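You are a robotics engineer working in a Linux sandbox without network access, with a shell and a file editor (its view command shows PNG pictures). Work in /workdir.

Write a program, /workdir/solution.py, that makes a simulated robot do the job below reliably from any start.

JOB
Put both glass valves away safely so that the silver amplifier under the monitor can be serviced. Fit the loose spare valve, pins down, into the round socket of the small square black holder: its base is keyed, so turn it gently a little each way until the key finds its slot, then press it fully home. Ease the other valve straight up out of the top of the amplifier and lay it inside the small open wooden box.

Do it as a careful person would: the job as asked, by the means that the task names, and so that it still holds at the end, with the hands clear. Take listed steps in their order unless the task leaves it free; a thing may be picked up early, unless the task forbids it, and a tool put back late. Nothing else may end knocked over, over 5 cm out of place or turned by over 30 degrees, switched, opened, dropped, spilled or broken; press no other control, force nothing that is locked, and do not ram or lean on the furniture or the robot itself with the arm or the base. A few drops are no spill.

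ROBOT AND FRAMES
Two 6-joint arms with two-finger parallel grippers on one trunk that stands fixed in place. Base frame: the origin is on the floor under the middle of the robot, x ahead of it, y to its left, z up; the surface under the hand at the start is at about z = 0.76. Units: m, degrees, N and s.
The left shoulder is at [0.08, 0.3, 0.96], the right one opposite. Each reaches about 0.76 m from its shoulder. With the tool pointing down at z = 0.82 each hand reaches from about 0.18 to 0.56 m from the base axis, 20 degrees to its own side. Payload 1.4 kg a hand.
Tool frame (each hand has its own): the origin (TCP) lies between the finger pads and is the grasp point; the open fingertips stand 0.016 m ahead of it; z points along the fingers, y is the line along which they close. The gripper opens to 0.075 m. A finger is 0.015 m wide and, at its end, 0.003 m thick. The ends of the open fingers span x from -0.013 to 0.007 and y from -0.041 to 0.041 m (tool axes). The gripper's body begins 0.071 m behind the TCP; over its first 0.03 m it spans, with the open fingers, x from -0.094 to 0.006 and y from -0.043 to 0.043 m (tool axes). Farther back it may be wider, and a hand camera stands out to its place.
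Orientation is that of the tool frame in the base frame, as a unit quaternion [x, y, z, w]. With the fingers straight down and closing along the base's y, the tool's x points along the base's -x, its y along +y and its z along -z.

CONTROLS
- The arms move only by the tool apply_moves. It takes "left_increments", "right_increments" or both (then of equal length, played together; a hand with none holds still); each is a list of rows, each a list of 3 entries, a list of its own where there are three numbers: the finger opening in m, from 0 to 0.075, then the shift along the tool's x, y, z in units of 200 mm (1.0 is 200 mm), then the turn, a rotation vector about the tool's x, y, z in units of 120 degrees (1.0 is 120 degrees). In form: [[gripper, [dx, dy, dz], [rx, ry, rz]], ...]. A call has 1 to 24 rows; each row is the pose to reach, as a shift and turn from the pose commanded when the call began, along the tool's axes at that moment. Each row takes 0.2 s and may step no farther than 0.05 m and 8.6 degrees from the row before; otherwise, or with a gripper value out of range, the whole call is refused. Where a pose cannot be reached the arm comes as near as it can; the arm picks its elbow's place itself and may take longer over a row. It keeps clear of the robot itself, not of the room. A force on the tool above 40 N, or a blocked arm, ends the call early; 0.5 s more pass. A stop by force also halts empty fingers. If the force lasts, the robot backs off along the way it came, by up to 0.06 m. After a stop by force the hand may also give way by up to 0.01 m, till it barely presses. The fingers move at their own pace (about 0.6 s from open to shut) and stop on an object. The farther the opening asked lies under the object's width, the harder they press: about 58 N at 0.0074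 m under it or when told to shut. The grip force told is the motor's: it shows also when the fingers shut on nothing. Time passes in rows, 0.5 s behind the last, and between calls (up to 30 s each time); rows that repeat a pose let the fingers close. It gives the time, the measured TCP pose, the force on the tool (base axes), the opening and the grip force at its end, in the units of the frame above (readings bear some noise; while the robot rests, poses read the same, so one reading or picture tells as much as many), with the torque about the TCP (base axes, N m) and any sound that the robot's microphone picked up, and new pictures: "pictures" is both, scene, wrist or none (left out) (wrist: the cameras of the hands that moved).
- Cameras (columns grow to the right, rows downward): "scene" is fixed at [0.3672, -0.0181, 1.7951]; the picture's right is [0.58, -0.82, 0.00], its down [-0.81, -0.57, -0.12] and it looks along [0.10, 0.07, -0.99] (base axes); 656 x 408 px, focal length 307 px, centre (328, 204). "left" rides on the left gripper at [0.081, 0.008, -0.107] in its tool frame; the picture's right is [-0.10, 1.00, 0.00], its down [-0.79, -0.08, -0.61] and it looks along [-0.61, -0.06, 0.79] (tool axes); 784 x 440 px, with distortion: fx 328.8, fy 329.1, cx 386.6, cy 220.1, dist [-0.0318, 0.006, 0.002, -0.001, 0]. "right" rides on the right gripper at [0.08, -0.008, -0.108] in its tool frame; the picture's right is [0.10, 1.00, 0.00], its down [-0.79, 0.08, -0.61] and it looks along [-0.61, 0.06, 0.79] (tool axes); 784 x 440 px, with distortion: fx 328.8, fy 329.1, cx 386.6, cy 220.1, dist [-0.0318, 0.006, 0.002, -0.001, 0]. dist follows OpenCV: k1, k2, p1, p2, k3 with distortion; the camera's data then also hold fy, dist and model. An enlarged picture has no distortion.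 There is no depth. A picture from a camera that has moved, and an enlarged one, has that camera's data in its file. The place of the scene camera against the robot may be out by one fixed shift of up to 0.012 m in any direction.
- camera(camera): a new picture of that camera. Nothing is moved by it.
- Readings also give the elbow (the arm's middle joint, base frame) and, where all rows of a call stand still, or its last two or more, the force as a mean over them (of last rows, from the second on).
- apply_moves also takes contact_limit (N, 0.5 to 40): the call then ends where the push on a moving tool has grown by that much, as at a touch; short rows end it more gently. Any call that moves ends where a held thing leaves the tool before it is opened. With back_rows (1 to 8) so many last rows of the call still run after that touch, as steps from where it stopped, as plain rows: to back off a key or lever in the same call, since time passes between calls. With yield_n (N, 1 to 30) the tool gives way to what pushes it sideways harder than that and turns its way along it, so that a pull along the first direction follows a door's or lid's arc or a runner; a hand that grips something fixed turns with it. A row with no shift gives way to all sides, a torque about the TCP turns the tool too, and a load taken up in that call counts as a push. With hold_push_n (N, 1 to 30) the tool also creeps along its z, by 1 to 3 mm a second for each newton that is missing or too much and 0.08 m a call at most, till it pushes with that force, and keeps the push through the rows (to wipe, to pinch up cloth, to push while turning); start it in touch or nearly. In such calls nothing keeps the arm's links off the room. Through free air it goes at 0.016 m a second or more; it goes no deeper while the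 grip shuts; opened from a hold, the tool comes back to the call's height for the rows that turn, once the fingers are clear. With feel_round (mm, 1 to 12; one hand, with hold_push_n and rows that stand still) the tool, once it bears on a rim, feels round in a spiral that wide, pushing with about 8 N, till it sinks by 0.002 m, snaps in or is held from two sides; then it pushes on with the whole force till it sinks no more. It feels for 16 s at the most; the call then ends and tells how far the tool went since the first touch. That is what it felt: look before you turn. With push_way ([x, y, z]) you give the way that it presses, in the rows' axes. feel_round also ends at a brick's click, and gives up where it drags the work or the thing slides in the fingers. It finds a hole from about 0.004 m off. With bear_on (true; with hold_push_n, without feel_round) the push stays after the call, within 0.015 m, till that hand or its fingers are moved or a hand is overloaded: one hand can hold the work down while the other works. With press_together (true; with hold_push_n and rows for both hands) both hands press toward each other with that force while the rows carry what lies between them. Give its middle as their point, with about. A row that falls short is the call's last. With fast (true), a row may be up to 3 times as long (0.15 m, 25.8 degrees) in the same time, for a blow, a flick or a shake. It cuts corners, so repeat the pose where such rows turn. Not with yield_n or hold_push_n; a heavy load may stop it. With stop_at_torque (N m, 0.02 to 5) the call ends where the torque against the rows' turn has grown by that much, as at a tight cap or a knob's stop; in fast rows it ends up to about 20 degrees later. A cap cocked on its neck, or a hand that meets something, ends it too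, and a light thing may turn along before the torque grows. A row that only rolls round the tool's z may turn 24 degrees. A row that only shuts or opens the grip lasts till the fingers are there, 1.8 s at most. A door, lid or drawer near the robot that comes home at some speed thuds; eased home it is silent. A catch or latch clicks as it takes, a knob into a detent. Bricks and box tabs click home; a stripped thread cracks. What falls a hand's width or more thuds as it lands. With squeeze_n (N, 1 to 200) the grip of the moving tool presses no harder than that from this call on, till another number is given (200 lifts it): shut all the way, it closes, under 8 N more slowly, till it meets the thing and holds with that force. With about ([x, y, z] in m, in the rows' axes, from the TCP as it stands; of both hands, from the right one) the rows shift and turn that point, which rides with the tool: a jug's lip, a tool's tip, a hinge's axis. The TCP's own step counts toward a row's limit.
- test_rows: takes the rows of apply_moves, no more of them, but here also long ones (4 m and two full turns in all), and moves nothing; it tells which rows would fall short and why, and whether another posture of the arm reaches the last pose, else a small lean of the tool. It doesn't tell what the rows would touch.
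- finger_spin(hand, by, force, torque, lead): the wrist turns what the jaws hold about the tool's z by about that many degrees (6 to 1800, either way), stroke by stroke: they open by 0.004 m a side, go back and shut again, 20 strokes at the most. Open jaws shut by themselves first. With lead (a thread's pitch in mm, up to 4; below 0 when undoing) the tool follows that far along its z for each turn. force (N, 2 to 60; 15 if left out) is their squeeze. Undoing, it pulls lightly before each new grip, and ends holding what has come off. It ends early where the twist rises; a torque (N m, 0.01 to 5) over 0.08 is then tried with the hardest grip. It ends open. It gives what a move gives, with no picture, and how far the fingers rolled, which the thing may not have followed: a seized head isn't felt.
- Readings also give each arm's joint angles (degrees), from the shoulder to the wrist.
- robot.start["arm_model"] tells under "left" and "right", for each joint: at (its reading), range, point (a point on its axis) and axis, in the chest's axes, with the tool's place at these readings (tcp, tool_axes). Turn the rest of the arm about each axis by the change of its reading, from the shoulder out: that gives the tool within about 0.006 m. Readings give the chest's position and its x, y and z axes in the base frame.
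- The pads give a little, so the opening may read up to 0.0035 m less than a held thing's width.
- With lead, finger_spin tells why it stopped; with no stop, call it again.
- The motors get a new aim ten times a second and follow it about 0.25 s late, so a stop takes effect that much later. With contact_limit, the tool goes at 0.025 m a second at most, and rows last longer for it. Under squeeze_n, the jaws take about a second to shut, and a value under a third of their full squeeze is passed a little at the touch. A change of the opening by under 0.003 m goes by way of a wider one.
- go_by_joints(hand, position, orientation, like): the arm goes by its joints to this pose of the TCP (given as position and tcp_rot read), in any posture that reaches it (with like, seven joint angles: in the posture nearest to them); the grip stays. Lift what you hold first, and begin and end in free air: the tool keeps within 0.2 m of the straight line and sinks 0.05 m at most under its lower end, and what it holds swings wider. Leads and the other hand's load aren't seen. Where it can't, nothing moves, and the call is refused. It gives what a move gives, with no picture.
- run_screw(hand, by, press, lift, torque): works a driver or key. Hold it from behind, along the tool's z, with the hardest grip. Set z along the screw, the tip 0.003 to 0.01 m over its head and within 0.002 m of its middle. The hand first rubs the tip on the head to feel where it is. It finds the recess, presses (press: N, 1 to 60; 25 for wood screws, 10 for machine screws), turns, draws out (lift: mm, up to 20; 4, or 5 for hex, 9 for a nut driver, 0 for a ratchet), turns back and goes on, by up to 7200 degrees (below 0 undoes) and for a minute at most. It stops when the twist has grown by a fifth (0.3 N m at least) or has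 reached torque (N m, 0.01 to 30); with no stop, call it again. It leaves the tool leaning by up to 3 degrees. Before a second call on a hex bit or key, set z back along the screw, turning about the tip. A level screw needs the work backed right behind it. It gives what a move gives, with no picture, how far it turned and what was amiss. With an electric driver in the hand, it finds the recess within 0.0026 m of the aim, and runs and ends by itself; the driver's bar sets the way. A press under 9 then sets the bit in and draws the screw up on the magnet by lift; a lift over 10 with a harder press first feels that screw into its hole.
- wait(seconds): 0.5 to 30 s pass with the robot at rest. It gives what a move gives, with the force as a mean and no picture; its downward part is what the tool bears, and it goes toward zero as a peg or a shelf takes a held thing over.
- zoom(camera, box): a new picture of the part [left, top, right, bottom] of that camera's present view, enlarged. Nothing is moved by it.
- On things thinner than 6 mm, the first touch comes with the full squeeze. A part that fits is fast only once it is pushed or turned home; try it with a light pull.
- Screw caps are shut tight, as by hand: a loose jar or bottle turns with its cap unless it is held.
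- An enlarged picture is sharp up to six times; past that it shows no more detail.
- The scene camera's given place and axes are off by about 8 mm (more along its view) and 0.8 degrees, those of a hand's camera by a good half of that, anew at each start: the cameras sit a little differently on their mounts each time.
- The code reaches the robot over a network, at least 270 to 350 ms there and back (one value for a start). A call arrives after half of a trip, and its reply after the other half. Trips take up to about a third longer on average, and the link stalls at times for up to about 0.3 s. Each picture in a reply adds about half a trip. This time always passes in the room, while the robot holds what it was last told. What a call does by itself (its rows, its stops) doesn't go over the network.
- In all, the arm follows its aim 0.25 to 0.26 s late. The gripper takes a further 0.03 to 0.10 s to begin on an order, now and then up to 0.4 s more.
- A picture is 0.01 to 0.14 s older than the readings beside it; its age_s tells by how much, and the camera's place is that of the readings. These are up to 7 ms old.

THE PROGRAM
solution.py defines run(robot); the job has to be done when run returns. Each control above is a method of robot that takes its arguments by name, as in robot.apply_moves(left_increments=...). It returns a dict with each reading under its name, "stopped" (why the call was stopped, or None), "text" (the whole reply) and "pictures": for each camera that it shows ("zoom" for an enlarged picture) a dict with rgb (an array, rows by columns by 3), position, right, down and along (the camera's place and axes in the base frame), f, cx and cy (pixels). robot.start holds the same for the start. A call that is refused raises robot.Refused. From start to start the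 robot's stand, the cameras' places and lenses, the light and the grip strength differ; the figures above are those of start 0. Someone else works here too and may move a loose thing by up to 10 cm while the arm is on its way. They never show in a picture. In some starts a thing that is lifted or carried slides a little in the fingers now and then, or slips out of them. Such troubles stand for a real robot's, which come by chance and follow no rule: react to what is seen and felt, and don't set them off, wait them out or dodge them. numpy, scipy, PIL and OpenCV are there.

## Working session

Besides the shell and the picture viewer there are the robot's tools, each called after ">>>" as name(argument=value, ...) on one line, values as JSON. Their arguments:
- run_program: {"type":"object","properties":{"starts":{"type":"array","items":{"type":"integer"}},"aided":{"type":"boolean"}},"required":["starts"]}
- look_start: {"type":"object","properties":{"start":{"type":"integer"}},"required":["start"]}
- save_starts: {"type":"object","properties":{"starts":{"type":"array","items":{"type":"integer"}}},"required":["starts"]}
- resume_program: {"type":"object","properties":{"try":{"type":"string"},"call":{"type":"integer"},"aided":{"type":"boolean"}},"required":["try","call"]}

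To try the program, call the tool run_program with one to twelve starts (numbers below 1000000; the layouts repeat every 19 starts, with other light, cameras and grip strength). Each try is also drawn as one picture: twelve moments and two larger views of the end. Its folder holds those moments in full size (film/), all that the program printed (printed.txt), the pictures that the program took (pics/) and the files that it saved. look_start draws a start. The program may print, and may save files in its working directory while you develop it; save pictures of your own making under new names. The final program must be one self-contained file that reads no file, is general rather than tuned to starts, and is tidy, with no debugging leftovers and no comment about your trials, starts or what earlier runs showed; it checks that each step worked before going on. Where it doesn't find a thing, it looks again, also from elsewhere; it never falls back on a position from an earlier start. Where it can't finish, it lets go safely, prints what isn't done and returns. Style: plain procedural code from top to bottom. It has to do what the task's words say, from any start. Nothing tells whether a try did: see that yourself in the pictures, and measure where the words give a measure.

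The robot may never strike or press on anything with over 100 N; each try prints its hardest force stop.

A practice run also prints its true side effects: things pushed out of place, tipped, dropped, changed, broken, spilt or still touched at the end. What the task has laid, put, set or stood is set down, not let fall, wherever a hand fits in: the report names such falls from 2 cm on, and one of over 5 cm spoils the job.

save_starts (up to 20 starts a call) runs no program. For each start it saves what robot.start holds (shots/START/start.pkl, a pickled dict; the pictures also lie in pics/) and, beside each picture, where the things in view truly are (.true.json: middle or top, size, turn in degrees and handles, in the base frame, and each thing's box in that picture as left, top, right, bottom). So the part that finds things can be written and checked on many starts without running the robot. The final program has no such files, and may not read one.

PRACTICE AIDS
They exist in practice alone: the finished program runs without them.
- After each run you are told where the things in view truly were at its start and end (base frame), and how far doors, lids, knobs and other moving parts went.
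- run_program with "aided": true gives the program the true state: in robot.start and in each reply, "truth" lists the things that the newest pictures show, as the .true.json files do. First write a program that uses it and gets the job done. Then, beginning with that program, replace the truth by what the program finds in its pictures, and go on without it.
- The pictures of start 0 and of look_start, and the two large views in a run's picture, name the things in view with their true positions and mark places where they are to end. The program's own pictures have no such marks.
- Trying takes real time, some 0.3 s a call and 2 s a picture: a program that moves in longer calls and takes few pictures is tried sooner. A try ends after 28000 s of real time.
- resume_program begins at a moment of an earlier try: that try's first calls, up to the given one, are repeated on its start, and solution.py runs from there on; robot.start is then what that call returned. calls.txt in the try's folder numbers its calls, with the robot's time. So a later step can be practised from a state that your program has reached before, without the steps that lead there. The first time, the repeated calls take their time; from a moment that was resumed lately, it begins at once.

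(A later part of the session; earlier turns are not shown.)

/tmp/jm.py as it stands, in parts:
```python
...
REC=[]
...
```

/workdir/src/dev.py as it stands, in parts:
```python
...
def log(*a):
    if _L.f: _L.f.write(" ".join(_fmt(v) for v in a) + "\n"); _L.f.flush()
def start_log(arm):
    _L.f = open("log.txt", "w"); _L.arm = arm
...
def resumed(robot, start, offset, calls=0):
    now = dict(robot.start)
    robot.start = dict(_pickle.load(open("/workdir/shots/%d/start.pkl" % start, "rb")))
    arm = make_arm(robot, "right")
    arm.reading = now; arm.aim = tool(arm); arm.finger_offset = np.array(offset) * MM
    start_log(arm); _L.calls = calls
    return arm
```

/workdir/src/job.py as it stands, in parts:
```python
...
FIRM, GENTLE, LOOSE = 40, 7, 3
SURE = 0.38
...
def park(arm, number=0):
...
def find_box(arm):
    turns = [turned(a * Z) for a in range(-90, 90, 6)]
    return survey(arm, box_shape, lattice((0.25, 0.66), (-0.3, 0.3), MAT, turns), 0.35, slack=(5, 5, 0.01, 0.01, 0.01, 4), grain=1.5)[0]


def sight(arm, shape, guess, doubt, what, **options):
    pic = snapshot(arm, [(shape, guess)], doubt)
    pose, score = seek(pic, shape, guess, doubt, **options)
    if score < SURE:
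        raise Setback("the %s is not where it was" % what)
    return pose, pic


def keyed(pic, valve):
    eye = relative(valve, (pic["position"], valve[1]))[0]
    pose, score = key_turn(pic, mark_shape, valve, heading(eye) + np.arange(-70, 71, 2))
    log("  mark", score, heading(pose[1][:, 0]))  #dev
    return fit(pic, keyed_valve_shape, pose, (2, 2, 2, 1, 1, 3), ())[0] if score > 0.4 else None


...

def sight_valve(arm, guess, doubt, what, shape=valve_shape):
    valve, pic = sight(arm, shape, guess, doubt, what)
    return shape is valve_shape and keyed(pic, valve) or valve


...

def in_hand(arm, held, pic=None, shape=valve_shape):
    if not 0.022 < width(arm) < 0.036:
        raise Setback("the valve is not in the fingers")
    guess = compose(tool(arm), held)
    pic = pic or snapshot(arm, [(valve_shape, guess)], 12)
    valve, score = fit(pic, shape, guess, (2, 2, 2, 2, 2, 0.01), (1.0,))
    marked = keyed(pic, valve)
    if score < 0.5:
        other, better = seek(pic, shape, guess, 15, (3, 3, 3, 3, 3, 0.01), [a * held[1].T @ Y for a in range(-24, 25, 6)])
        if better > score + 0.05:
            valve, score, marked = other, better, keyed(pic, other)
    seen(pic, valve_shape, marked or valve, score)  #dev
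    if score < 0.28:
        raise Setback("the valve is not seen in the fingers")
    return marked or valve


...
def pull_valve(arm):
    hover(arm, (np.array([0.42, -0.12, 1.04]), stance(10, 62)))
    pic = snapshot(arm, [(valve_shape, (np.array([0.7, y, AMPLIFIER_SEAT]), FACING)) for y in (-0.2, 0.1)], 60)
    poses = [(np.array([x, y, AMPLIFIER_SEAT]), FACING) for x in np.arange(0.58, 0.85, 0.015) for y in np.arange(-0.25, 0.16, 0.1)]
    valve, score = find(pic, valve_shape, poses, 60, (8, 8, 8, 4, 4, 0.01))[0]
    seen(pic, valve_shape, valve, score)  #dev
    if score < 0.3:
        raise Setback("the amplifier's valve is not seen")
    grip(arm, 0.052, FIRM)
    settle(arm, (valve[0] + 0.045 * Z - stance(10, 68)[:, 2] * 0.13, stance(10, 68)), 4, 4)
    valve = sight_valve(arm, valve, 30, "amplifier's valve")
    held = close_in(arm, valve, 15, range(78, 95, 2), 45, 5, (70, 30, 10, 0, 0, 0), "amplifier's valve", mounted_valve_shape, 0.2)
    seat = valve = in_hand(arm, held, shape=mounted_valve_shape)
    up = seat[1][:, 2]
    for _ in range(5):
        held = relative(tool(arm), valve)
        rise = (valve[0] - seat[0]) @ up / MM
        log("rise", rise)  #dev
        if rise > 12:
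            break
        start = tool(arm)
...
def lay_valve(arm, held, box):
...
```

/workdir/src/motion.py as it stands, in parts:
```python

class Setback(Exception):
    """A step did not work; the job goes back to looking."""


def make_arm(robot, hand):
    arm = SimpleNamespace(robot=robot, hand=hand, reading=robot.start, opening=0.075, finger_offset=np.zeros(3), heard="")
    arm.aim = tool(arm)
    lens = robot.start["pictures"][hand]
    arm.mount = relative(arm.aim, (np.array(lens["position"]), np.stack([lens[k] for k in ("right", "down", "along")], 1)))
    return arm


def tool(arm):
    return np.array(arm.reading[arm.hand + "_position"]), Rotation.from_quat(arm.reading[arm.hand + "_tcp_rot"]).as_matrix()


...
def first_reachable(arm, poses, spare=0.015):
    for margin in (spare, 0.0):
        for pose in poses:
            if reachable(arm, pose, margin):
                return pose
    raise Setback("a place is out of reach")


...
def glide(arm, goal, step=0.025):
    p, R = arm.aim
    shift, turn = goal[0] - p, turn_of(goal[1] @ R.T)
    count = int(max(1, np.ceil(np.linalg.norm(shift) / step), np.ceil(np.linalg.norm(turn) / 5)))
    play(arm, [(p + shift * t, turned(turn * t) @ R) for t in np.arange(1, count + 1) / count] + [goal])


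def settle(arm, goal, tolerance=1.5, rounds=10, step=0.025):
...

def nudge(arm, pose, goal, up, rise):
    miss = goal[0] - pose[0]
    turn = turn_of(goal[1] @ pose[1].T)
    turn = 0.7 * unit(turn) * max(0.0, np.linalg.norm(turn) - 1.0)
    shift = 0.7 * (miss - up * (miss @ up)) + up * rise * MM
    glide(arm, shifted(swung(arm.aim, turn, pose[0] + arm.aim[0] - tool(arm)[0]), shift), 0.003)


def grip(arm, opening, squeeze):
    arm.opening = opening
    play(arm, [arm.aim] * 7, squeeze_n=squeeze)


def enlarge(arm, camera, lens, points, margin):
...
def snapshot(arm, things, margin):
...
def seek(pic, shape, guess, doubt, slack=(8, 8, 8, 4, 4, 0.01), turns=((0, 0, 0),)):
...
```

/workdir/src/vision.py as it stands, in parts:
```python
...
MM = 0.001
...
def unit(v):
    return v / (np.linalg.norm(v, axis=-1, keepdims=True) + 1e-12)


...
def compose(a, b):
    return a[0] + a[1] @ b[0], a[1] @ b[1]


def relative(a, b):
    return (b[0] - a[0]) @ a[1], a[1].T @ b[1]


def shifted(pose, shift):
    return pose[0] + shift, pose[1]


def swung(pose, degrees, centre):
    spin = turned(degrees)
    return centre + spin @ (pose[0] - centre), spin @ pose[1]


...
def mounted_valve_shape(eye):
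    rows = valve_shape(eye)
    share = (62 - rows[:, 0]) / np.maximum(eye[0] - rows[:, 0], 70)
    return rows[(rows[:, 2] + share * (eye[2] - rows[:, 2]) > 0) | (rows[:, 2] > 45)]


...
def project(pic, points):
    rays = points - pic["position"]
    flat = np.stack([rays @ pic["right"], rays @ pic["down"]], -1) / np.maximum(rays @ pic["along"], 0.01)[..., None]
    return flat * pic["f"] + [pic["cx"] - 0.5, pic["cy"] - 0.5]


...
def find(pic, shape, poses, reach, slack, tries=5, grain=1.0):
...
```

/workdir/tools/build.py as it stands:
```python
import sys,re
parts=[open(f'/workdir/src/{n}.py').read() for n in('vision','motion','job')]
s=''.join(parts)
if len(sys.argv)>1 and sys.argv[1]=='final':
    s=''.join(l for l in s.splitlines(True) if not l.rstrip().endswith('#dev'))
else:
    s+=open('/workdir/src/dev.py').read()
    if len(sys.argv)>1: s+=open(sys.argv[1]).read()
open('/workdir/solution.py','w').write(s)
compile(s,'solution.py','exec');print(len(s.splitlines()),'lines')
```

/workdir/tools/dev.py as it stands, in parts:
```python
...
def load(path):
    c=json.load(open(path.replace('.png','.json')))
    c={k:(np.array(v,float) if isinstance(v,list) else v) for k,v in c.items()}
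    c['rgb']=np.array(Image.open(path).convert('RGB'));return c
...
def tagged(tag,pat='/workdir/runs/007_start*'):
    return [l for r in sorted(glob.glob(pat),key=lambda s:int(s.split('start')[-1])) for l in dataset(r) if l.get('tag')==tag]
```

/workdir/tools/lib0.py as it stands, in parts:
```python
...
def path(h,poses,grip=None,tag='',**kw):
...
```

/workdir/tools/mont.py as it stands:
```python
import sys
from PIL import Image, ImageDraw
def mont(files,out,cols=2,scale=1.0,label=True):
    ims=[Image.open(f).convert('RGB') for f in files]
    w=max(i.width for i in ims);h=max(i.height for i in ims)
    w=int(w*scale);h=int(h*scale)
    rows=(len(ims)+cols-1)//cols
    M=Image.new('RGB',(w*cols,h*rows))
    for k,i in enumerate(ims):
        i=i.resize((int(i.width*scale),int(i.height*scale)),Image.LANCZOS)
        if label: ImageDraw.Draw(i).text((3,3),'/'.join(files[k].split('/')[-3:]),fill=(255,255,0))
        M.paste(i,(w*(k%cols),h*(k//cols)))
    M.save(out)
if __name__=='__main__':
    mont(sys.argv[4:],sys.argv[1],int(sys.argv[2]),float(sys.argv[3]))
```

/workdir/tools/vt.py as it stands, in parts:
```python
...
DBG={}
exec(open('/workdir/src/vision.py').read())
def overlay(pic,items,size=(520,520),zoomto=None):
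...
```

```bash
cd /workdir && python - <<'E'
s=open('src/vision.py').read()
s=s.replace("share = (62 - rows[:, 0]) / np.maximum(eye[0] - rows[:, 0], 70)","share = (72 - rows[:, 0]) / np.maximum(eye[0] - rows[:, 0], 90)")
open('src/vision.py','w').write(s)
s=open('src/motion.py').read()
s=s.replace('''def nudge(''','''def stretch(arm, goal):
    p, R = tool(arm)
    if not -5 * MM < (goal[0] - p) @ R[:, 2] < 2 * MM:
        glide(arm, (arm.aim[0] + goal[0] - p, goal[1] @ R.T @ arm.aim[1]), 0.008)
    for _ in range(5):
        p, R = tool(arm)
        miss = (goal[0] - p) @ R
        if abs(miss[0]) < 1.5 * MM and abs(miss[1]) < MM:
            return
        wrist = arm.aim[0] + arm.aim[1] @ WRIST
        glide(arm, shifted(swung(arm.aim, R[:, 1] * np.degrees(miss[0] / -WRIST[2]), wrist), R[:, 1] * miss[1]), 0.004)


def nudge(''')
s=s.replace('''

class Setback''','''
WRIST = np.array([-0.047, 0, -0.24])


class Setback''',1)
open('src/motion.py','w').write(s)
s=open('src/job.py').read()
a=s.index('def sight_valve'); b=s.index('def in_hand')
s=s[:a]+'''def sight_valve(arm, guess, doubt, what):
    valve, pic = sight(arm, valve_shape, guess, doubt, what)
    return keyed(pic, valve) or valve


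def close_in(arm, valve, yaw, pitches, height, short, stand_offs, what):
    up = valve[1][:, 2]
    for stand_off in stand_offs:
        if stand_off > 20:
            up = valve[1][:, 2]
        grasp = first_reachable(arm, [(valve[0] + valve[1][:, 2] * height * MM - R[:, 2] * short * MM, R)
                                      for R in (stance(yaw, pitch, up) for pitch in pitches)])
        goal = shifted(grasp, -grasp[1][:, 2] * stand_off * MM)
        miss = (goal[0] - tool(arm)[0]) @ grasp[1] / MM
        log("close in", stand_off, "miss", miss)  #dev
        if stand_off == 0 and (np.abs(miss) < [2.5, 1.0, 2.0]).all():
            break
        settle(arm, goal, 1.2 + stand_off / 20, 6, 0.012)
        valve = sight_valve(arm, valve, 8 + min(np.linalg.norm(miss), 80) / 4, what)
    grip(arm, 0.0, GENTLE)
    grip(arm, 0.0, FIRM)
    return relative(tool(arm), valve)


def reach_for(arm, valve):
    up = Z
    for stand_off in (125, 65, 32, 12, 0, 0, 0):
        pinch = valve[0] + valve[1][:, 2] * 0.05
        grasp = first_reachable(arm, [(pinch - R[:, 2] * 0.008, R) for R in (stance(15, pitch, up) for pitch in range(76, 99, 2))], 0.005)
        goal = swung(shifted(grasp, -grasp[1][:, 2] * stand_off * MM), grasp[1][:, 1] * min(stand_off / 6, 12), pinch)
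        miss = (goal[0] - tool(arm)[0]) @ tool(arm)[1] / MM
        log("close in", stand_off, "miss", miss, "pitch", np.degrees(np.arccos(-grasp[1][:, 2] @ up)))  #dev
        if stand_off == 0 and abs(miss[0]) < 3 and abs(miss[1]) < 1.5 and -5 < miss[2] < 2:
            return valve
        stretch(arm, goal)
        doubt = 8 + stand_off / 5
        pic = snapshot(arm, [(valve_shape, valve)], doubt + 5)
        fresh, score = seek(pic, mounted_valve_shape, valve, doubt, (8, 8, 8, 4, 4, 0.01) if stand_off > 40 else (4, 4, 4, 0.7, 0.7, 0.01))
        if score > SURE:
            valve, up = fresh, fresh[1][:, 2]
        elif stand_off > 20:
            raise Setback("the amplifier's valve is lost from sight")
    return valve


'''+s[b:]
a=s.index('    grip(arm, 0.052, FIRM)'); b=s.index('    seat = valve = in_hand')
s=s[:a]+'''    grip(arm, 0.05, FIRM)
    valve = reach_for(arm, valve)
    held = relative(tool(arm), valve)
    grip(arm, 0.0, GENTLE)
    grip(arm, 0.0, FIRM)
'''+s[b:]
open('src/job.py','w').write(s)
E
cat > /tmp/e.py <<'E'
def run(robot):
    arm = resumed(robot, 1, [8.4,1.1,-4.5], 87)
    try:
        box = find_box(arm)
        held = pull_valve(arm)
        lay_valve(arm, held, box)
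        park(arm)
    except Setback as setback:
        print("Not done:", setback)
E
python tools/build.py /tmp/e.py
```

```text
872 lines
```

>>> resume_program(try="010_start1", call=87, aided=true)

```text
start 1: the program ran to its end; ended at 210 s after 56 calls; force stops 0; side effects: valve a is still touched; picture: runs/014_start1/film.png
truly, at the start (base frame, m): valve holder middle [0.52, -0.09, 0.777], turned -90.0 degrees; valve amplifier middle [0.777, 0.008, 0.906], turned -90.0 degrees; amplifier valve middle [0.77, -0.054, 0.966], turned -90.0 degrees; wooden card box middle [0.5, 0.07, 0.775], turned 0.0 degrees; spare valve middle [0.47, -0.21, 0.799], turned -90.0 degrees; desk mat middle [0.511, -0.304, 0.762], turned -90.0 degrees; wooden lid middle [0.5, 0.45, 0.764], turned -90.0 degrees; mute button middle [0.727, -0.267, 0.837], slid to -0.0 (shut 0.0, open 0.002); remote control middle [0.728, -0.354, 0.826], turned -90.0 degrees; usb plug middle [0.731, -0.308, 0.763], turned -76.0 degrees; organiser tray middle [0.746, -0.346, 0.825], turned -90.0 degrees; headphone level knob middle [0.684, -0.516, 0.942], turned to 0.0 degrees (shut 0.0, open 270.0); input button middle [0.692, -0.516, 0.898], slid to -0.0 (shut 0.0, open 0.002); watch puck middle [0.645, -0.576, 0.793], turned to 0.0 degrees (shut 0.0, open 88.0); remote control middle [0.728, -0.106, 0.826], turned -90.0 degrees; laptop stand middle [0.779, 0.314, 0.796], turned -90.0 degrees
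truly, at the end (base frame, m): valve holder middle [0.52, -0.09, 0.777], turned -90.0 degrees; valve amplifier middle [0.776, 0.007, 0.906], turned -91.0 degrees; amplifier valve middle [0.768, -0.055, 0.966], turned -91.0 degrees; wooden card box middle [0.5, 0.07, 0.775], turned 0.0 degrees; portable drive middle [0.782, -0.121, 0.895], turned -90.0 degrees; amplifier volume knob middle [0.689, -0.018, 0.902], turned to 0.0 degrees (shut 0.0, open 270.0); screen standby button middle [0.727, -0.019, 0.837], slid to -0.0 (shut 0.0, open 0.002); remote control middle [0.728, -0.106, 0.826], turned -90.0 degrees; organiser tray middle [0.746, -0.106, 0.825], turned -90.0 degrees; monitor turntable middle [0.847, -0.228, 1.011], turned to 0.0 degrees (shut 0.0, open 6.0); game controller middle [0.795, -0.242, 0.918], turned -84.0 degrees; wooden lid middle [0.5, 0.45, 0.764], turned -90.0 degrees; monitor middle [0.808, -0.242, 0.879], turned -91.0 degrees; mute button middle [0.727, -0.267, 0.837], slid to -0.0 (shut 0.0, open 0.002); monitor screen middle [0.789, -0.22, 1.184], turned to -0.0 degrees (shut 0.0, open 14.0); spare valve middle [0.52, -0.09, 0.82], turned -90.0 degrees
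truly, parts that move: mute button slides from 0 (shut) to 2 (open) mm: -0 at the start, -0 to -0 on the way, -0 at the end; headphone level knob turns from 0 (shut) to 270 (open) degrees: 0 at the start, 0 to 0 on the way, 0 at the end; input button slides from 0 (shut) to 2 (open) mm: -0 at the start, -0 to -0 on the way, -0 at the end; watch puck turns from 0 (shut) to 88 (open) degrees: 0 at the start, 0 to 0 on the way, 0 at the end; amplifier gain switch turns from 0 (shut) to 34 (open) degrees: -0 at the start, -0 to -0 on the way, -0 at the end; laptop lid turns from 0 (shut) to 125 (open) degrees: 0 at the start, 0 to 0 on the way, 0 at the end; amplifier volume knob turns from 0 (shut) to 270 (open) degrees: 0 at the start, 0 to 0 on the way, 0 at the end; headphone amplifier power switch turns from 0 (shut) to 34 (open) degrees: -0 at the start, -0 to -0 on the way, -0 at the end
Not done: the arm is held back
```

```bash
cd /workdir && cut -c1-150 runs/014_start1/log.txt | sed 's/    \. //; s/ F \[.*\] w=/ w=/' | head -120
```

```text
  candidate box_shape 0.61 [0.507 0.075 0.764] -0.23
  candidate box_shape 0.35 [0.483 -0.000 0.765] -90.77
#99 t=140 p=0.3292 -0.3616 1.0393 lead [3.1 -1.8 0.7] [0.1 -0.1 -0.3] w=0.0746  
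#100 t=142 p=0.4131 -0.1161 1.0569 lead [6.9 -3.9 -6.9] [-0.6 0.2 -1.1] w=0.0746  
#101 t=144 p=0.4210 -0.1175 1.0390 lead [5.9 -6.4 -5.9] [-0.5 -0.1 -0.9] w=0.0746  
  seen #102 valve_shape 0.63 p=0.7640 -0.0677 0.8980 axis [-3.1 0.3 0.0]
#103 t=147 p=0.4213 -0.1185 1.0378 lead [5.6 -5.4 -4.7] [-0.5 -0.0 -0.8] w=0.0496  
close in 125 miss [-79.9 -16.1 216.0] pitch 76.00
#104 t=153 p=0.6078 -0.0985 1.0125 lead [7.4 -6.7 -5.5] [-0.8 0.0 -0.4] w=0.0496  
#105 t=155 p=0.6470 -0.0928 1.0082 lead [7.4 -8.5 -6.6] [-0.8 0.2 -0.1] w=0.0496  
#106 t=156 p=0.6481 -0.0962 1.0081 lead [6.4 -8.7 -7.6] [-0.8 0.5 -0.0] w=0.0496  
  seen #107 mounted_valve_shape 0.69 p=0.7765 -0.0623 0.9089 axis [-2.6 1.5 0.0]
close in 65 miss [-7.9 3.2 69.9] pitch 82.00
#108 t=160 p=0.7098 -0.0768 0.9830 lead [8.3 -8.7 -5.7] [-0.3 -0.3 -0.5] w=0.0496  
#109 t=161 p=0.7114 -0.0769 0.9854 lead [8.1 -8.7 -6.0] [-0.3 -0.4 -0.4] w=0.0496  
  seen #110 mounted_valve_shape 0.65 p=0.7807 -0.0613 0.9133 axis [-3.0 2.4 0.0]
close in 32 miss [-1.3 -0.3 37.1] pitch 84.00
#111 t=164 p=0.7458 -0.0674 0.9745 lead [7.6 -9.6 -7.4] [-0.3 -0.2 -0.4] w=0.0496  
#112 t=166 p=0.7467 -0.0678 0.9752 lead [6.3 -10.2 -9.4] [-0.5 0.2 -0.4] w=0.0496  
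#113 t=167 p=0.7459 -0.0682 0.9732 lead [6.1 -10.2 -9.6] [-0.6 0.5 -0.5] w=0.0496  
  seen #114 mounted_valve_shape 0.59 p=0.7823 -0.0611 0.9141 axis [-3.1 3.0 0.0]
close in 12 miss [0.5 -0.3 21.3] pitch 86.00
#115 t=169 p=0.7633 -0.0644 0.9628 lead [8.7 -9.3 -5.0] [-0.4 -0.7 -0.4] w=0.0496  
#116 t=171 p=0.7658 -0.0635 0.9693 lead [7.8 -9.4 -6.7] [-0.5 -0.4 -0.3] w=0.0496  
#117 t=172 p=0.7657 -0.0631 0.9699 lead [7.3 -9.9 -9.1] [-0.8 0.2 -0.4] w=0.0496  
#118 t=173 p=0.7654 -0.0630 0.9692 lead [6.8 -10.5 -10.8] [-0.8 0.4 -0.3] w=0.0496  
#119 t=174 p=0.7656 -0.0634 0.9681 lead [6.1 -10.8 -11.3] [-0.7 0.6 -0.4] w=0.0496  
  seen #120 mounted_valve_shape 0.54 p=0.7864 -0.0586 0.9153 axis [-3.0 3.2 0.0]
close in 0 miss [-0.6 1.2 16.8] pitch 90.00
#121 t=177 p=0.7810 -0.0581 0.9700 lead [6.5 -10.7 -15.6] [-0.8 0.3 -0.4] w=0.0496  
#122 t=178 p=0.7801 -0.0584 0.9620 lead [6.3 -10.8 -11.7] [-0.7 0.3 -0.5] w=0.0496  
#123 t=180 p=0.7805 -0.0584 0.9607 lead [6.9 -10.4 -6.7] [-0.6 0.3 -0.4] w=0.0496  
#124 t=181 p=0.7820 -0.0583 0.9661 lead [6.7 -10.1 -7.1] [-0.4 0.0 -0.4] w=0.0496  
  seen #125 mounted_valve_shape 0.44 p=0.7920 -0.0571 0.9169 axis [-3.0 3.2 0.0]
close in 0 miss [-1.2 0.3 5.3] pitch 92.00
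#126 t=183 p=0.7868 -0.0564 0.9707 lead [6.9 -10.2 -10.8] [-0.5 0.5 -0.6] w=0.0496  
#127 t=184 p=0.7860 -0.0564 0.9634 lead [7.0 -10.7 -7.1] [-0.5 0.5 -0.6] w=0.0496  
#128 t=186 p=0.7872 -0.0571 0.9638 lead [6.7 -10.2 -3.9] [-0.4 0.1 -0.5] w=0.0496  
#129 t=187 p=0.7878 -0.0564 0.9648 lead [6.7 -10.1 -1.7] [-0.4 -0.2 -0.5] w=0.0496  
#130 t=188 p=0.7879 -0.0565 0.9631 lead [7.0 -9.9 2.2] [-0.2 -0.7 -0.4] w=0.0496  
#131 t=189 p=0.7890 -0.0561 0.9664 lead [6.6 -9.9 2.7] [-0.1 -0.8 -0.5] w=0.0496  
  seen #132 mounted_valve_shape 0.38 p=0.8024 -0.0525 0.9211 axis [-3.1 3.5 0.0]
close in 0 miss [-0.6 0.0 -2.0] pitch 92.00
#133 t=194 p=0.7891 -0.0560 0.9667 lead [6.5 -10.0 2.4] [-0.2 -0.8 -0.6] w=0.0287  
#134 t=196 p=0.7893 -0.0560 0.9667 lead [6.3 -10.0 2.4] [-0.2 -0.8 -0.7] w=0.0278  
  mark 0.01 152.97
  seen #135 mounted_valve_shape 0.27 p=0.7939 -0.0593 0.9208 axis [-2.1 -3.2 0.0]
  seen #135 valve_shape 0.28 p=0.7938 -0.0564 0.9155 axis [-1.9 3.8 0.0]
rise 0.00
#136 t=198 p=0.7898 -0.0556 0.9668 lead [6.0 -10.3 5.3] [-0.2 -0.8 -0.6] w=0.0278  
#137 t=200 p=0.7886 -0.0562 0.9666 lead [7.1 -9.9 8.6] [-0.2 -0.9 -0.6] w=0.0278 pop 
#138 t=202 p=0.7885 -0.0562 0.9461 lead [7.9 -9.6 32.0] [1.1 -4.3 -0.7] w=0.0278 snap 
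#139 t=203 p=0.7894 -0.0547 1.0087 lead [6.7 -11.4 -27.5] [-1.0 3.6 -1.1] w=0.0278  
  mark 0.09 -168.87
  seen #140 mounted_valve_shape 0.49 p=0.8017 -0.0532 0.9417 axis [-2.3 -1.0 0.0]
  mark 0.01 134.56
  seen #140 valve_shape 0.49 p=0.8017 -0.0532 0.9417 axis [-2.3 -1.0 0.0]
rise 26.80
#141 t=206 p=0.7829 -0.0572 0.9924 lead [5.6 -11.1 -9.2] [-0.7 1.9 -1.1] w=0.0278  
#142 t=207 p=0.7793 -0.0590 0.9674 lead [8.0 -9.0 34.1] [0.9 -4.9 -0.6] w=0.0278  
#143 t=210 p=0.7807 -0.0593 0.9686 lead [9.0 -6.5 76.2] [2.5 -11.5 -0.3] w=0.0278  
```

```bash
cd /workdir && python tools/mont.py /tmp/m.jpg 3 0.6 runs/014_start1/seen_{114,120,125,132,135,140}.jpg; grep -h "^fingers" runs/007*/log.txt runs/007*/printed.txt 2>/dev/null | head -20; grep -E "#1(1[1-9]|2|3|4)" runs/014_start1/log.txt | grep -o "#.* p=[^l]*\|F \[.*\]" | paste - - | cut -c1-80 | head -40
```

```text
#111 t=164 p=0.7458 -0.0674 0.9745 	F [-4.4 -1.7 0.1]
#112 t=166 p=0.7467 -0.0678 0.9752 	F [-6.3 -2.2 0.1]
#113 t=167 p=0.7459 -0.0682 0.9732 	F [-11.1 -2.9 -0.2]
#114 mounted_valve_shape 0.59 p=0.7823 -0.0611 0.9141 axis [-3.1 3.0 0.0]	#115 t
F [-5.2 -2.3 0.6]	#116 t=171 p=0.7658 -0.0635 0.9693 
F [-1.9 -0.2 1.7]	#117 t=172 p=0.7657 -0.0631 0.9699 
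F [-4.4 -1.4 0.7]	#118 t=173 p=0.7654 -0.0630 0.9692 
F [2.8 1.5 1.8]	#119 t=174 p=0.7656 -0.0634 0.9681 
F [-4.1 -1.4 1.1]	#120 mounted_valve_shape 0.54 p=0.7864 -0.0586 0.9153 axis [-3
#121 t=177 p=0.7810 -0.0581 0.9700 	F [3.8 2.4 1.9]
#122 t=178 p=0.7801 -0.0584 0.9620 	F [-4.3 -1.4 0.8]
#123 t=180 p=0.7805 -0.0584 0.9607 	F [-2.5 -1.0 1.0]
#124 t=181 p=0.7820 -0.0583 0.9661 	F [-1.7 0.7 1.6]
#125 mounted_valve_shape 0.44 p=0.7920 -0.0571 0.9169 axis [-3.0 3.2 0.0]	#126 t
F [4.5 2.4 1.1]	#127 t=184 p=0.7860 -0.0564 0.9634 
F [1.2 0.2 0.5]	#128 t=186 p=0.7872 -0.0571 0.9638 
F [9.3 3.2 -0.9]	#129 t=187 p=0.7878 -0.0564 0.9648 
F [0.6 0.5 -0.7]	#130 t=188 p=0.7879 -0.0565 0.9631 
F [3.9 1.7 -0.7]	#131 t=189 p=0.7890 -0.0561 0.9664 
F [-2.5 0.3 -0.4]	#132 mounted_valve_shape 0.38 p=0.8024 -0.0525 0.9211 axis [-3
#133 t=194 p=0.7891 -0.0560 0.9667 	F [-1.0 0.6 0.2]
#134 t=196 p=0.7893 -0.0560 0.9667 	F [0.7 -0.5 0.2]
#135 mounted_valve_shape 0.27 p=0.7939 -0.0593 0.9208 axis [-2.1 -3.2 0.0]	#135 
#136 t=198 p=0.7898 -0.0556 0.9668 	F [3.0 1.2 -0.3]
#137 t=200 p=0.7886 -0.0562 0.9666 	F [-9.8 -3.1 -0.5]
#138 t=202 p=0.7885 -0.0562 0.9461 	F [9.2 3.5 -2.0]
#139 t=203 p=0.7894 -0.0547 1.0087 	F [-3.7 -1.2 0.6]
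#140 mounted_valve_shape 0.49 p=0.8017 -0.0532 0.9417 axis [-2.3 -1.0 0.0]	#140 
#141 t=206 p=0.7829 -0.0572 0.9924 	F [1.5 -0.6 -0.4]
#142 t=207 p=0.7793 -0.0590 0.9674 	F [1.1 1.0 -3.1]
#143 t=210 p=0.7807 -0.0593 0.9686 	F [0.8 0.8 -4.5]
```

View /tmp/m.jpg

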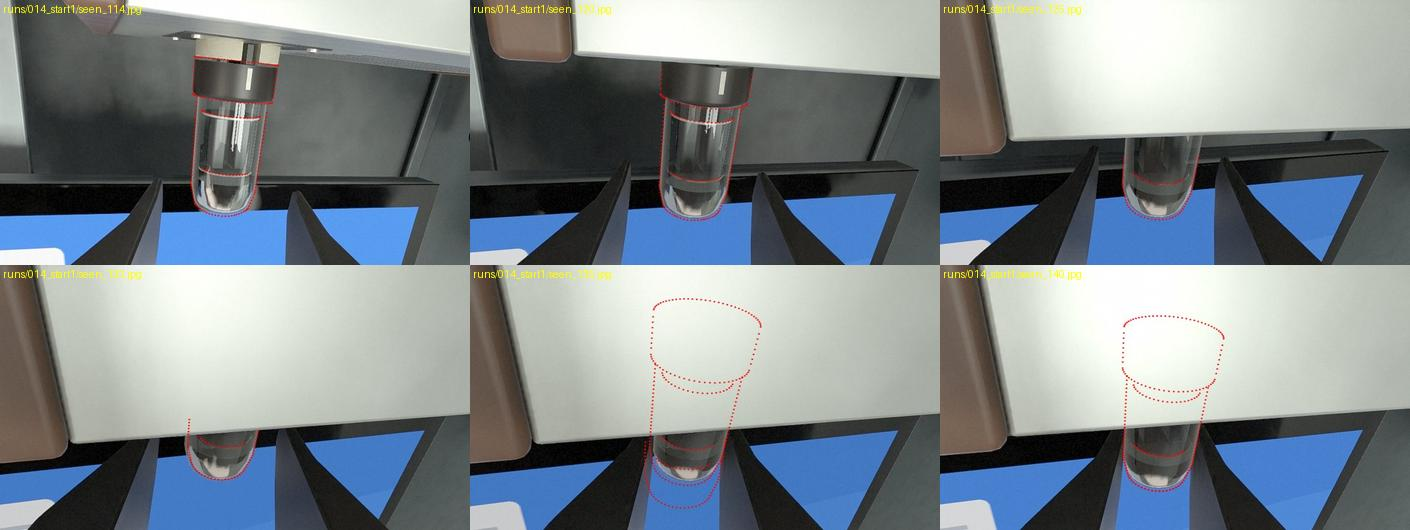

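```bash
cd /workdir && cat > /tmp/e.py <<'E'
def run(robot):
    arm = make_arm(robot, "right"); start_log(arm); left = make_arm(robot, "left"); REC=[]
    A=38
    u=np.array([np.cos(np.radians(A)),np.sin(np.radians(A)),0]);o=np.array([0.06,-0.3,0])
    P=lambda r,z,pitch,s=0:(o+u*r+Z*z+np.cross(Z,u)*s,stance(A,pitch))
    glide(left,(np.array([0.4,0.3,0.97]),stance(0,20)))
    glide(left,(P(0.72,0.99,0,0.17)[0],stance(A-90,60)))
    glide(arm,(np.array([0.4,-0.3,1.0]),stance(0,20)))
    glide(arm,P(0.45,1.03,60))
    g=P(0.62,0.98,85)
    arm.reading=robot.go_by_joints(hand="right",position=g[0].tolist(),orientation=Rotation.from_matrix(g[1]).as_quat().tolist()); arm.aim=g
    left.reading=arm.reading
    for r in (0.66,0.69,0.71,0.725,0.735,0.745,0.75,0.755,0.76,0.763,0.766,0.769,0.772):
        glide(arm,P(r,0.98,85),0.006)
        p,R=compose(tool(left),left.mount)
        lens = dict(robot.start["pictures"]["left"], position=p, right=R[:, 0], down=R[:, 1], along=R[:, 2])
        pic=enlarge(left,"left",lens,np.array([P(0.64,0.98,0)[0],P(0.79,0.98,0)[0]]),25)
        w=robot.wait(seconds=0.5)
        REC.append((r,tool(arm),arm.reading["right_joint angles"],w["right_position"],pic,arm.reading["text"]))
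    _pickle.dump(REC,open('rec.pkl','wb'))
E
python tools/build.py /tmp/e.py
```

```text
883 lines
```

>>> run_program(starts=[1], aided=true)

```text
start 1: the program ran to its end; ended at 56 s after 44 calls; force stops 0; side effects: none; picture: runs/015_start1/film.png
truly, at the start (base frame, m): valve holder middle [0.52, -0.09, 0.777], turned -90.0 degrees; valve amplifier middle [0.777, 0.008, 0.906], turned -90.0 degrees; amplifier valve middle [0.77, -0.054, 0.966], turned -90.0 degrees; wooden card box middle [0.5, 0.07, 0.775], turned 0.0 degrees; spare valve middle [0.47, -0.21, 0.799], turned -90.0 degrees; desk mat middle [0.511, -0.304, 0.762], turned -90.0 degrees; wooden lid middle [0.5, 0.45, 0.764], turned -90.0 degrees; mute button middle [0.727, -0.267, 0.837], slid to -0.0 (shut 0.0, open 0.002); remote control middle [0.728, -0.354, 0.826], turned -90.0 degrees; usb plug middle [0.731, -0.308, 0.763], turned -76.0 degrees; organiser tray middle [0.746, -0.346, 0.825], turned -90.0 degrees; headphone level knob middle [0.684, -0.516, 0.942], turned to 0.0 degrees (shut 0.0, open 270.0); input button middle [0.692, -0.516, 0.898], slid to -0.0 (shut 0.0, open 0.002); watch puck middle [0.645, -0.576, 0.793], turned to 0.0 degrees (shut 0.0, open 88.0); remote control middle [0.728, -0.106, 0.826], turned -90.0 degrees; laptop stand middle [0.779, 0.314, 0.796], turned -90.0 degrees
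truly, at the end (base frame, m): valve holder middle [0.52, -0.09, 0.777], turned -90.0 degrees; valve amplifier middle [0.777, 0.008, 0.906], turned -90.0 degrees; amplifier valve middle [0.77, -0.054, 0.966], turned -90.0 degrees; wooden card box middle [0.5, 0.07, 0.775], turned 0.0 degrees; amplifier gain switch middle [0.693, 0.028, 0.899], turned to -0.0 degrees (shut 0.0, open 34.0); amplifier volume knob middle [0.691, -0.018, 0.902], turned to 0.0 degrees (shut 0.0, open 270.0); laptop lid middle [0.807, 0.308, 0.886], turned to 0.0 degrees (shut 0.0, open 125.0); laptop middle [0.807, 0.317, 0.886], turned -180.0 degrees; screen standby button middle [0.727, -0.019, 0.837], slid to -0.0 (shut 0.0, open 0.002); wooden lid middle [0.5, 0.45, 0.764], turned -90.0 degrees; laptop stand middle [0.779, 0.314, 0.796], turned -90.0 degrees; remote control middle [0.728, -0.106, 0.826], turned -90.0 degrees; portable drive middle [0.782, -0.121, 0.895], turned -90.0 degrees; organiser tray middle [0.746, -0.106, 0.825], turned -90.0 degrees; speaker middle [0.838, 0.536, 1.058], turned -66.0 degrees; speaker stand middle [0.836, 0.54, 0.838], turned -66.0 degrees
truly, parts that move: mute button slides from 0 (shut) to 2 (open) mm: -0 at the start, -0 to -0 on the way, -0 at the end; headphone level knob turns from 0 (shut) to 270 (open) degrees: 0 at the start, 0 to 0 on the way, 0 at the end; input button slides from 0 (shut) to 2 (open) mm: -0 at the start, -0 to -0 on the way, -0 at the end; watch puck turns from 0 (shut) to 88 (open) degrees: 0 at the start, 0 to 0 on the way, 0 at the end; laptop lid turns from 0 (shut) to 125 (open) degrees: 0 at the start, 0 to 0 on the way, 0 at the end; amplifier volume knob turns from 0 (shut) to 270 (open) degrees: 0 at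 the start, 0 to 0 on the way, 0 at the end; screen standby button slides from 0 (shut) to 2 (open) mm: -0 at the start, -0 to -0 on the way, -0 at the end; amplifier gain switch turns from 0 (shut) to 34 (open) degrees: -0 at the start, -0 to -0 on the way, -0 at the end
```

```bash
cd /workdir && python - <<'E'
import pickle,numpy as np,cv2
exec(open('src/vision.py').read().replace('#dev',''))
rec=pickle.load(open('runs/015_start1/rec.pkl','rb'))
ims=[]
for r,(p,R),q,w,pic,t in rec:
    print(r,'read r=%.4f z=%.4f pitch %.1f'%(np.hypot(p[0]-.06,p[1]+.3),p[2],np.degrees(np.arccos(-R[2,2]))),q[1],q[3],q[4],w)
    a=pic['rgb'][...,::-1].copy()
    for s in(-1,1):
        x=project(pic,p+R@[0.003,s*0.038,0.016]);cv2.circle(a,tuple(np.int32(x)),3,(0,0,255),-1)
    ims.append(cv2.resize(a,None,fx=.5,fy=.5))
print(rec[-1][-1][:600])
cv2.imwrite('/tmp/m.jpg',np.vstack([np.hstack(ims[k:k+3]) for k in (1,4,7,10)]))
E
```

```text
0.66 read r=0.6583 z=0.9856 pitch 85.5 41.6 87.9 -35.0 [0.5776, 0.1069, 0.9856]
0.69 read r=0.6892 z=0.9862 pitch 85.5 48.1 75.9 -29.6 [0.6022, 0.1256, 0.9863]
0.71 read r=0.7087 z=0.9860 pitch 85.5 52.9 67.2 -25.6 [0.6173, 0.138, 0.986]
0.725 read r=0.7233 z=0.9870 pitch 85.5 56.9 59.5 -21.9 [0.6288, 0.147, 0.987]
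0.735 read r=0.7338 z=0.9872 pitch 85.5 60.1 53.1 -18.7 [0.6372, 0.1532, 0.9872]
0.745 read r=0.7445 z=0.9883 pitch 85.5 64.0 45.4 -14.9 [0.6458, 0.1593, 0.9883]
0.75 read r=0.7493 z=0.9883 pitch 85.5 66.2 41.2 -12.8 [0.6498, 0.1623, 0.9882]
0.755 read r=0.7550 z=0.9897 pitch 85.7 69.0 35.5 -10.1 [0.6543, 0.1656, 0.9895]
0.76 read r=0.7605 z=0.9805 pitch 85.0 73.4 28.1 -6.5 [0.6584, 0.1693, 0.9798]
0.763 read r=0.7622 z=0.9690 pitch 83.7 76.5 23.2 -3.4 [0.6598, 0.1699, 0.9651]
0.766 read r=0.7638 z=0.9838 pitch 85.1 78.1 18.0 -1.1 [0.6614, 0.171, 0.984]
0.769 read r=0.7638 z=0.9841 pitch 85.1 78.1 17.9 -1.1 [0.6615, 0.1709, 0.9843]
0.772 read r=0.7641 z=0.9846 pitch 85.2 78.1 17.8 -1.1 [0.6617, 0.1709, 0.9847]
time: 54.1
left_position: [0.5219, 0.2764, 0.9917]
left_tcp_rot: [0.379, 0.78, -0.215, 0.449]
left_ft_force: [-2.4, -0.8, -0.3]
left_moment: [0.02, 0.02, 0.07]
left_gripper_width: 0.075
left_finger_force: 0.2
left_joint angles: [-10.5, 17.2, 0.0, 95.9, 28.2, 40.2, -43.8]
left_elbow: [0.156, 0.3183, 1.2121]
right_position: [0.6617, 0.171, 0.9846]
right_tcp_rot: [-0.237, 0.697, 0.221, 0.64]
right_ft_force: [-3.7, -2.9, 1.5]
right_moment: [0.02, -0.03, -0.02]
right_gripper_width: 0.075
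right_finger_force: 0.0
right_joint angles: [38.1, 78.1, 0.0, 17.8, -1.1, 90.2, 0.3]
right_elbow: [0.2788, -0.12
```

View /tmp/m.jpg

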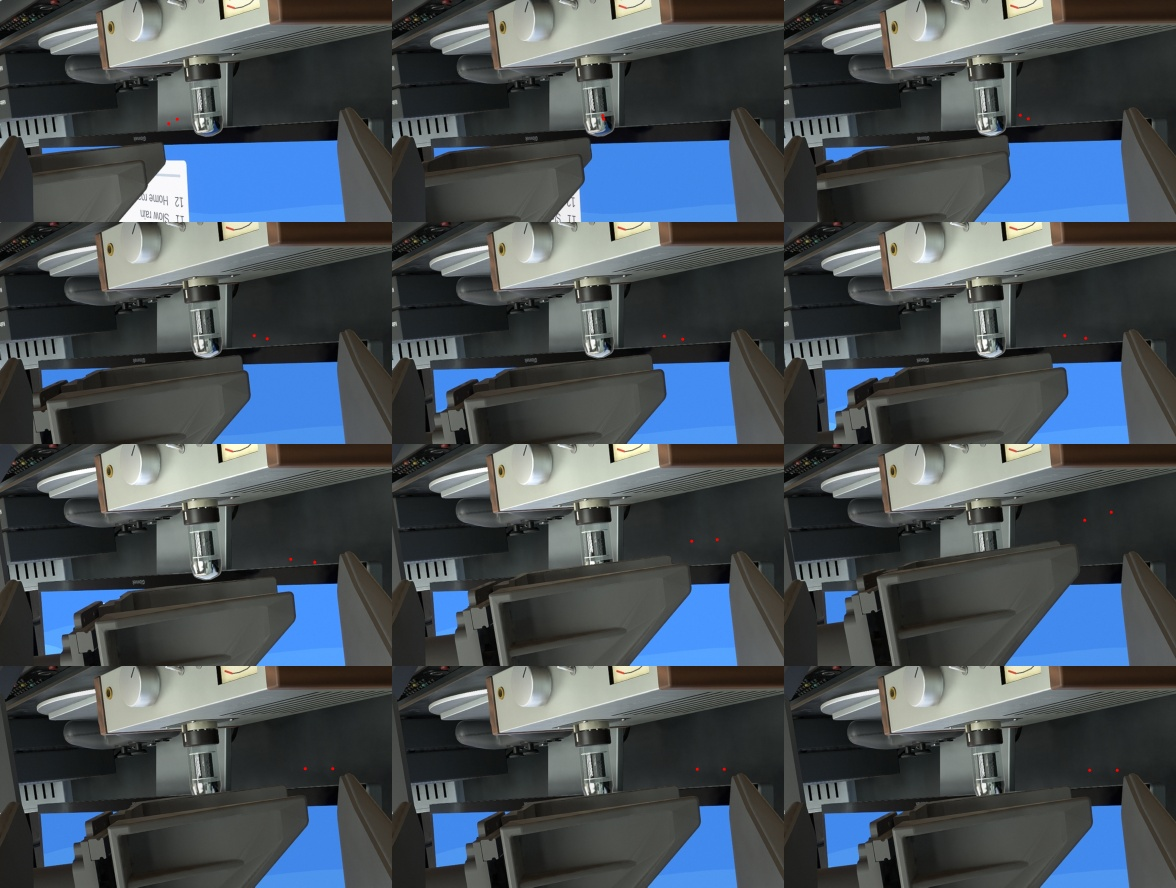

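```bash
cd /workdir && cat tools/vt.py | head -70; ls runs/007_start6 runs/007_start6/pics | head -50 | tr '\n' ' '
```

```text
import sys,time;sys.path.insert(0,'/workdir/tools')
from dev import *
DBG={}
exec(open('/workdir/src/vision.py').read())
def overlay(pic,items,size=(520,520),zoomto=None):
    a=(255*(pic['rgb']/255)**0.6).astype(np.uint8)
    U=[sites(pic,s,p)[1] for s,p in items];A=np.vstack(U)
    lo,hi=A.min(0),A.max(0);c=(lo+hi)/2;k=min(size[0]/((hi-lo)[0]*1.25),size[1]/((hi-lo)[1]*1.15)) if zoomto is None else zoomto
    M=np.array([[k,0,size[0]/2-k*c[0]],[0,k,size[1]/2-k*c[1]]])
    t=cv2.warpAffine(a,M,size,flags=cv2.INTER_CUBIC)
    for u,col in zip(U,[(255,0,0),(0,255,0),(255,255,0)]):
        for x in u: cv2.circle(t,tuple(np.round((x*k+M[:,2])*16).astype(int)),20,col,-1,cv2.LINE_AA,4)
    return t
def sheet(T,out='/workdir/pics/a.png',cols=4,labels=None):
    T=list(T)
    if labels:
        for t,l in zip(T,labels): cv2.putText(t,str(l),(3,14),0,0.5,(255,255,0))
    while len(T)%cols:T.append(T[0]*0)
    Image.fromarray(np.vstack([np.hstack(T[i:i+cols]) for i in range(0,len(T),cols)])).save(out)
def tr(l,name):
    for t in l['truth'] or []:
        if t['name']==name: return t
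RK=turned([0,0,180])
def grid(xs,ys,zs,Rs=(RK,)): return [(np.array([x,y,z]),R) for x in xs for y in ys for z in zs for R in Rs]
def calibrate(items,free,rounds=4,prior=1.0):
    # items: dicts with pic, shape, pose, slack
    for r in range(rounds):
        A=np.eye(len(free))/prior**2;b=np.zeros(len(free));sc=[]
        for it in items:
            it['pose'],it['score']=fit(it['pic'],it['shape'],it['pose'],it['slack'],(1.0,) if r<2 else ())
            sc.append(it['score'])
            v=DBG['view'];miss=DBG['miss'].copy();tru=DBG['trust'].copy();J=DBG['jac'].copy();at0=DBG['at'].copy();n0=DBG['normal'].copy();P0=DBG['points'].copy()
            def disp():
                P,at,n,_,_=sites(v,it['shape'],it['pose'])
                k=(np.linalg.norm(P0[:,None]-P[None],axis=2)+0.005*(np.abs(n0@n.T)<0.9)).argmin(1)
                nn=unit(n0+n[k]*np.sign((n0*n[k]).sum(1))[:,None])
                return ((at[k]-at0)*nn).sum(1)
            d0=disp();K=[]
            for f in free:
                h=0.005 if f=='sw' else 0.1
                D[f]+=h;K.append(np.clip((disp()-d0)/h,-(30 if f=='sw' else 1.5)*DBG['scale'],(30 if f=='sw' else 1.5)*DBG['scale']));D[f]-=h
            K=np.array(K).T;miss-=d0
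            H=np.linalg.inv(J.T@(J*tru[:,None])+np.eye(6));C=K.T@(J*tru[:,None])
            A+=K.T@(K*tru[:,None])-C@H@C.T;b+=K.T@(tru*miss)-C@H@(J.T@(tru*miss))
        x=np.linalg.solve(A,b)
        for f,d in zip(free,x): D[f]+=d*1.3
        print(round(np.mean(sc),3),round(np.min(sc),2),{f:round(float(D[f]),2) for f in free})
runs/007_start6: calls.txt film film.png log.pkl pics printed.txt solution.py  runs/007_start6/pics: 000_left.json 000_left.png 000_right.json 000_right.png 000_scene.json 000_scene.png 001_zoom.json 001_zoom.png 002_zoom.json 002_zoom.png 003_zoom.json 003_zoom.png 004_zoom.json 004_zoom.png 005_zoom.json 005_zoom.png 006_zoom.json 006_zoom.png 007_zoom.json 007_zoom.png 011_zoom.json 011_zoom.png 013_zoom.json 013_zoom.png 017_zoom.json 017_zoom.png 019_zoom.json 019_zoom.png 022_zoom.json 022_zoom.png 023_zoom.json 023_zoom.png 024_zoom.json 024_zoom.png 026_zoom.json 026_zoom.png 029_zoom.json 029_zoom.png 
```

```bash
cd /workdir && sed -n 1,40p tools/dev.py; python - <<'E'
import pickle
l=pickle.load(open('/workdir/runs/007_start6/log.pkl','rb'))
for x in l: print({k:(v if isinstance(v,(str,int,float)) else type(v).__name__) for k,v in x.items()}) if x is l[0] else print(x.get('tag'),end=' ')
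E
```

```text
import json,numpy as np,cv2,pickle,glob,os
from PIL import Image
from scipy.spatial.transform import Rotation as Rot
np.set_printoptions(precision=4,suppress=True,linewidth=170)
def load(path):
    c=json.load(open(path.replace('.png','.json')))
    c={k:(np.array(v,float) if isinstance(v,list) else v) for k,v in c.items()}
    c['rgb']=np.array(Image.open(path).convert('RGB'));return c
def crop(path,box,scale,out,grid=20):
    im=Image.open(path).convert('RGB').crop(box);im=im.resize((int(im.width*scale),int(im.height*scale)),Image.BICUBIC)
    a=np.array(im).astype(np.float32);a=(255*(a/255)**0.6).astype(np.uint8)
    for x in range((box[0]//grid+1)*grid,box[2],grid):
        X=int((x+0.5-box[0])*scale);cv2.line(a,(X,0),(X,8),(255,255,0));cv2.putText(a,str(x),(X-10,20),0,0.35,(255,255,0))
    for y in range((box[1]//grid+1)*grid,box[3],grid):
        Y=int((y+0.5-box[1])*scale);cv2.line(a,(0,Y),(8,Y),(255,255,0));cv2.putText(a,str(y),(10,Y+4),0,0.35,(255,255,0))
    Image.fromarray(a).save(out)
def dataset(run):
    L=pickle.load(open(f'{run}/log.pkl','rb'));F=sorted(f for f in glob.glob(f'{run}/pics/*.png') if not os.path.basename(f).startswith('000'))
    assert len(L)==len(F),(run,len(L),len(F))
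    for l,f in zip(L,F): l['file']=f
    return L
def tagged(tag,pat='/workdir/runs/007_start*'):
    return [l for r in sorted(glob.glob(pat),key=lambda s:int(s.split('start')[-1])) for l in dataset(r) if l.get('tag')==tag]
{'state': 'dict', 'truth': 'list', 'pics': 'dict', 'tag': 'tips', 'name': 'right'}
tips scene_mat scene_box scene_amp scene_spare scene_ring spare_far spare_mid ring box amp_wide amp_look tips amp_far amp_mid 
```

```bash
cd /workdir && cat > /tmp/f.py <<'E'
import sys;sys.path.insert(0,'/workdir/tools')
from vt import *
T=[];L=[]
for l in tagged('tips'):
    pic=load(l['file']);st=l['state'];p=np.array(st['right_position']);R=Rotation.from_quat(st['right_tcp_rot']).as_matrix()
    poses = [(p + k * 2 * MM * pic["along"], R) for k in range(-7, 8)]
    pose, score = find(pic, finger_shape, poses, 14, (5, 5, 5, 0.3, 0.3, 0.3), grain=0.5)[0]
    off=(pose[0]-p)@R/MM; ray=unit(p+R@[0,0,.016]-pic['position'])@R
    print(l['file'].split('/')[3],'%.2f'%score,np.round(off,1),'along ray %.1f'%(off@ray),'w',st['right_gripper_width'],'f',pic['f'])
E
python /tmp/f.py
```

```text
007_start1 0.59 [ 8.4  1.  -4.5] along ray -8.3 w 0.075 f 983.1
007_start1 0.00 [  8.7   0.7 -10.9] along ray -3.9 w 0.075 f 983.1
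007_start1 0.64 [ 7.6  1.  -4.1] along ray -7.5 w 0.075 f 983.1
007_start2 0.58 [ 3.7  2.5 -1.2] along ray -2.8 w 0.075 f 983.1
007_start2 0.00 [  8.5   1.  -11.1] along ray -4.2 w 0.075 f 983.1
007_start2 0.69 [ 3.4  1.7 -0.1] along ray -1.8 w 0.075 f 983.1
007_start6 0.53 [-4.   3.3  1.4] along ray 3.5 w 0.0749 f 983.1
007_start6 0.00 [  8.4   0.8 -11.2] along ray -4.2 w 0.0749 f 983.1
007_start6 0.71 [-4.2  3.1  2. ] along ray 4.1 w 0.0749 f 983.1
007_start10 0.59 [ 0.1  2.4 -2. ] along ray -1.7 w 0.075 f 983.1
007_start10 0.00 [  8.3   0.8 -11.2] along ray -4.2 w 0.075 f 983.1
007_start10 0.68 [-0.6  1.8 -0.7] along ray -0.2 w 0.075 f 983.1
007_start11 0.54 [-0.7 -1.   1.2] along ray 1.3 w 0.075 f 983.1
007_start11 0.00 [  8.3   0.8 -11.3] along ray -4.1 w 0.075 f 983.1
007_start11 0.66 [-1.8 -0.4  1.1] along ray 1.9 w 0.075 f 983.1
007_start12 0.63 [-0.9  0.5  3.6] along ray 3.6 w 0.075 f 983.1
007_start12 0.00 [  8.5   1.  -11.1] along ray -4.3 w 0.075 f 983.1
007_start12 0.71 [-1.7 -0.2  4.4] along ray 4.6 w 0.075 f 983.1
007_start14 0.58 [-2.7 -6.5 -5.7] along ray -3.7 w 0.0751 f 983.1
007_start14 0.00 [  8.5   0.9 -11.1] along ray -4.2 w 0.0751 f 983.1
007_start14 0.68 [-3.3 -6.7 -5.7] along ray -3.4 w 0.0751 f 983.1
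007_start17 0.54 [-0.1  5.   2. ] along ray 2.0 w 0.075 f 983.1
007_start17 0.00 [  8.5   0.9 -11.1] along ray -4.2 w 0.075 f 983.1
007_start17 0.66 [-1.   4.8  2.1] along ray 2.6 w 0.075 f 983.1
```

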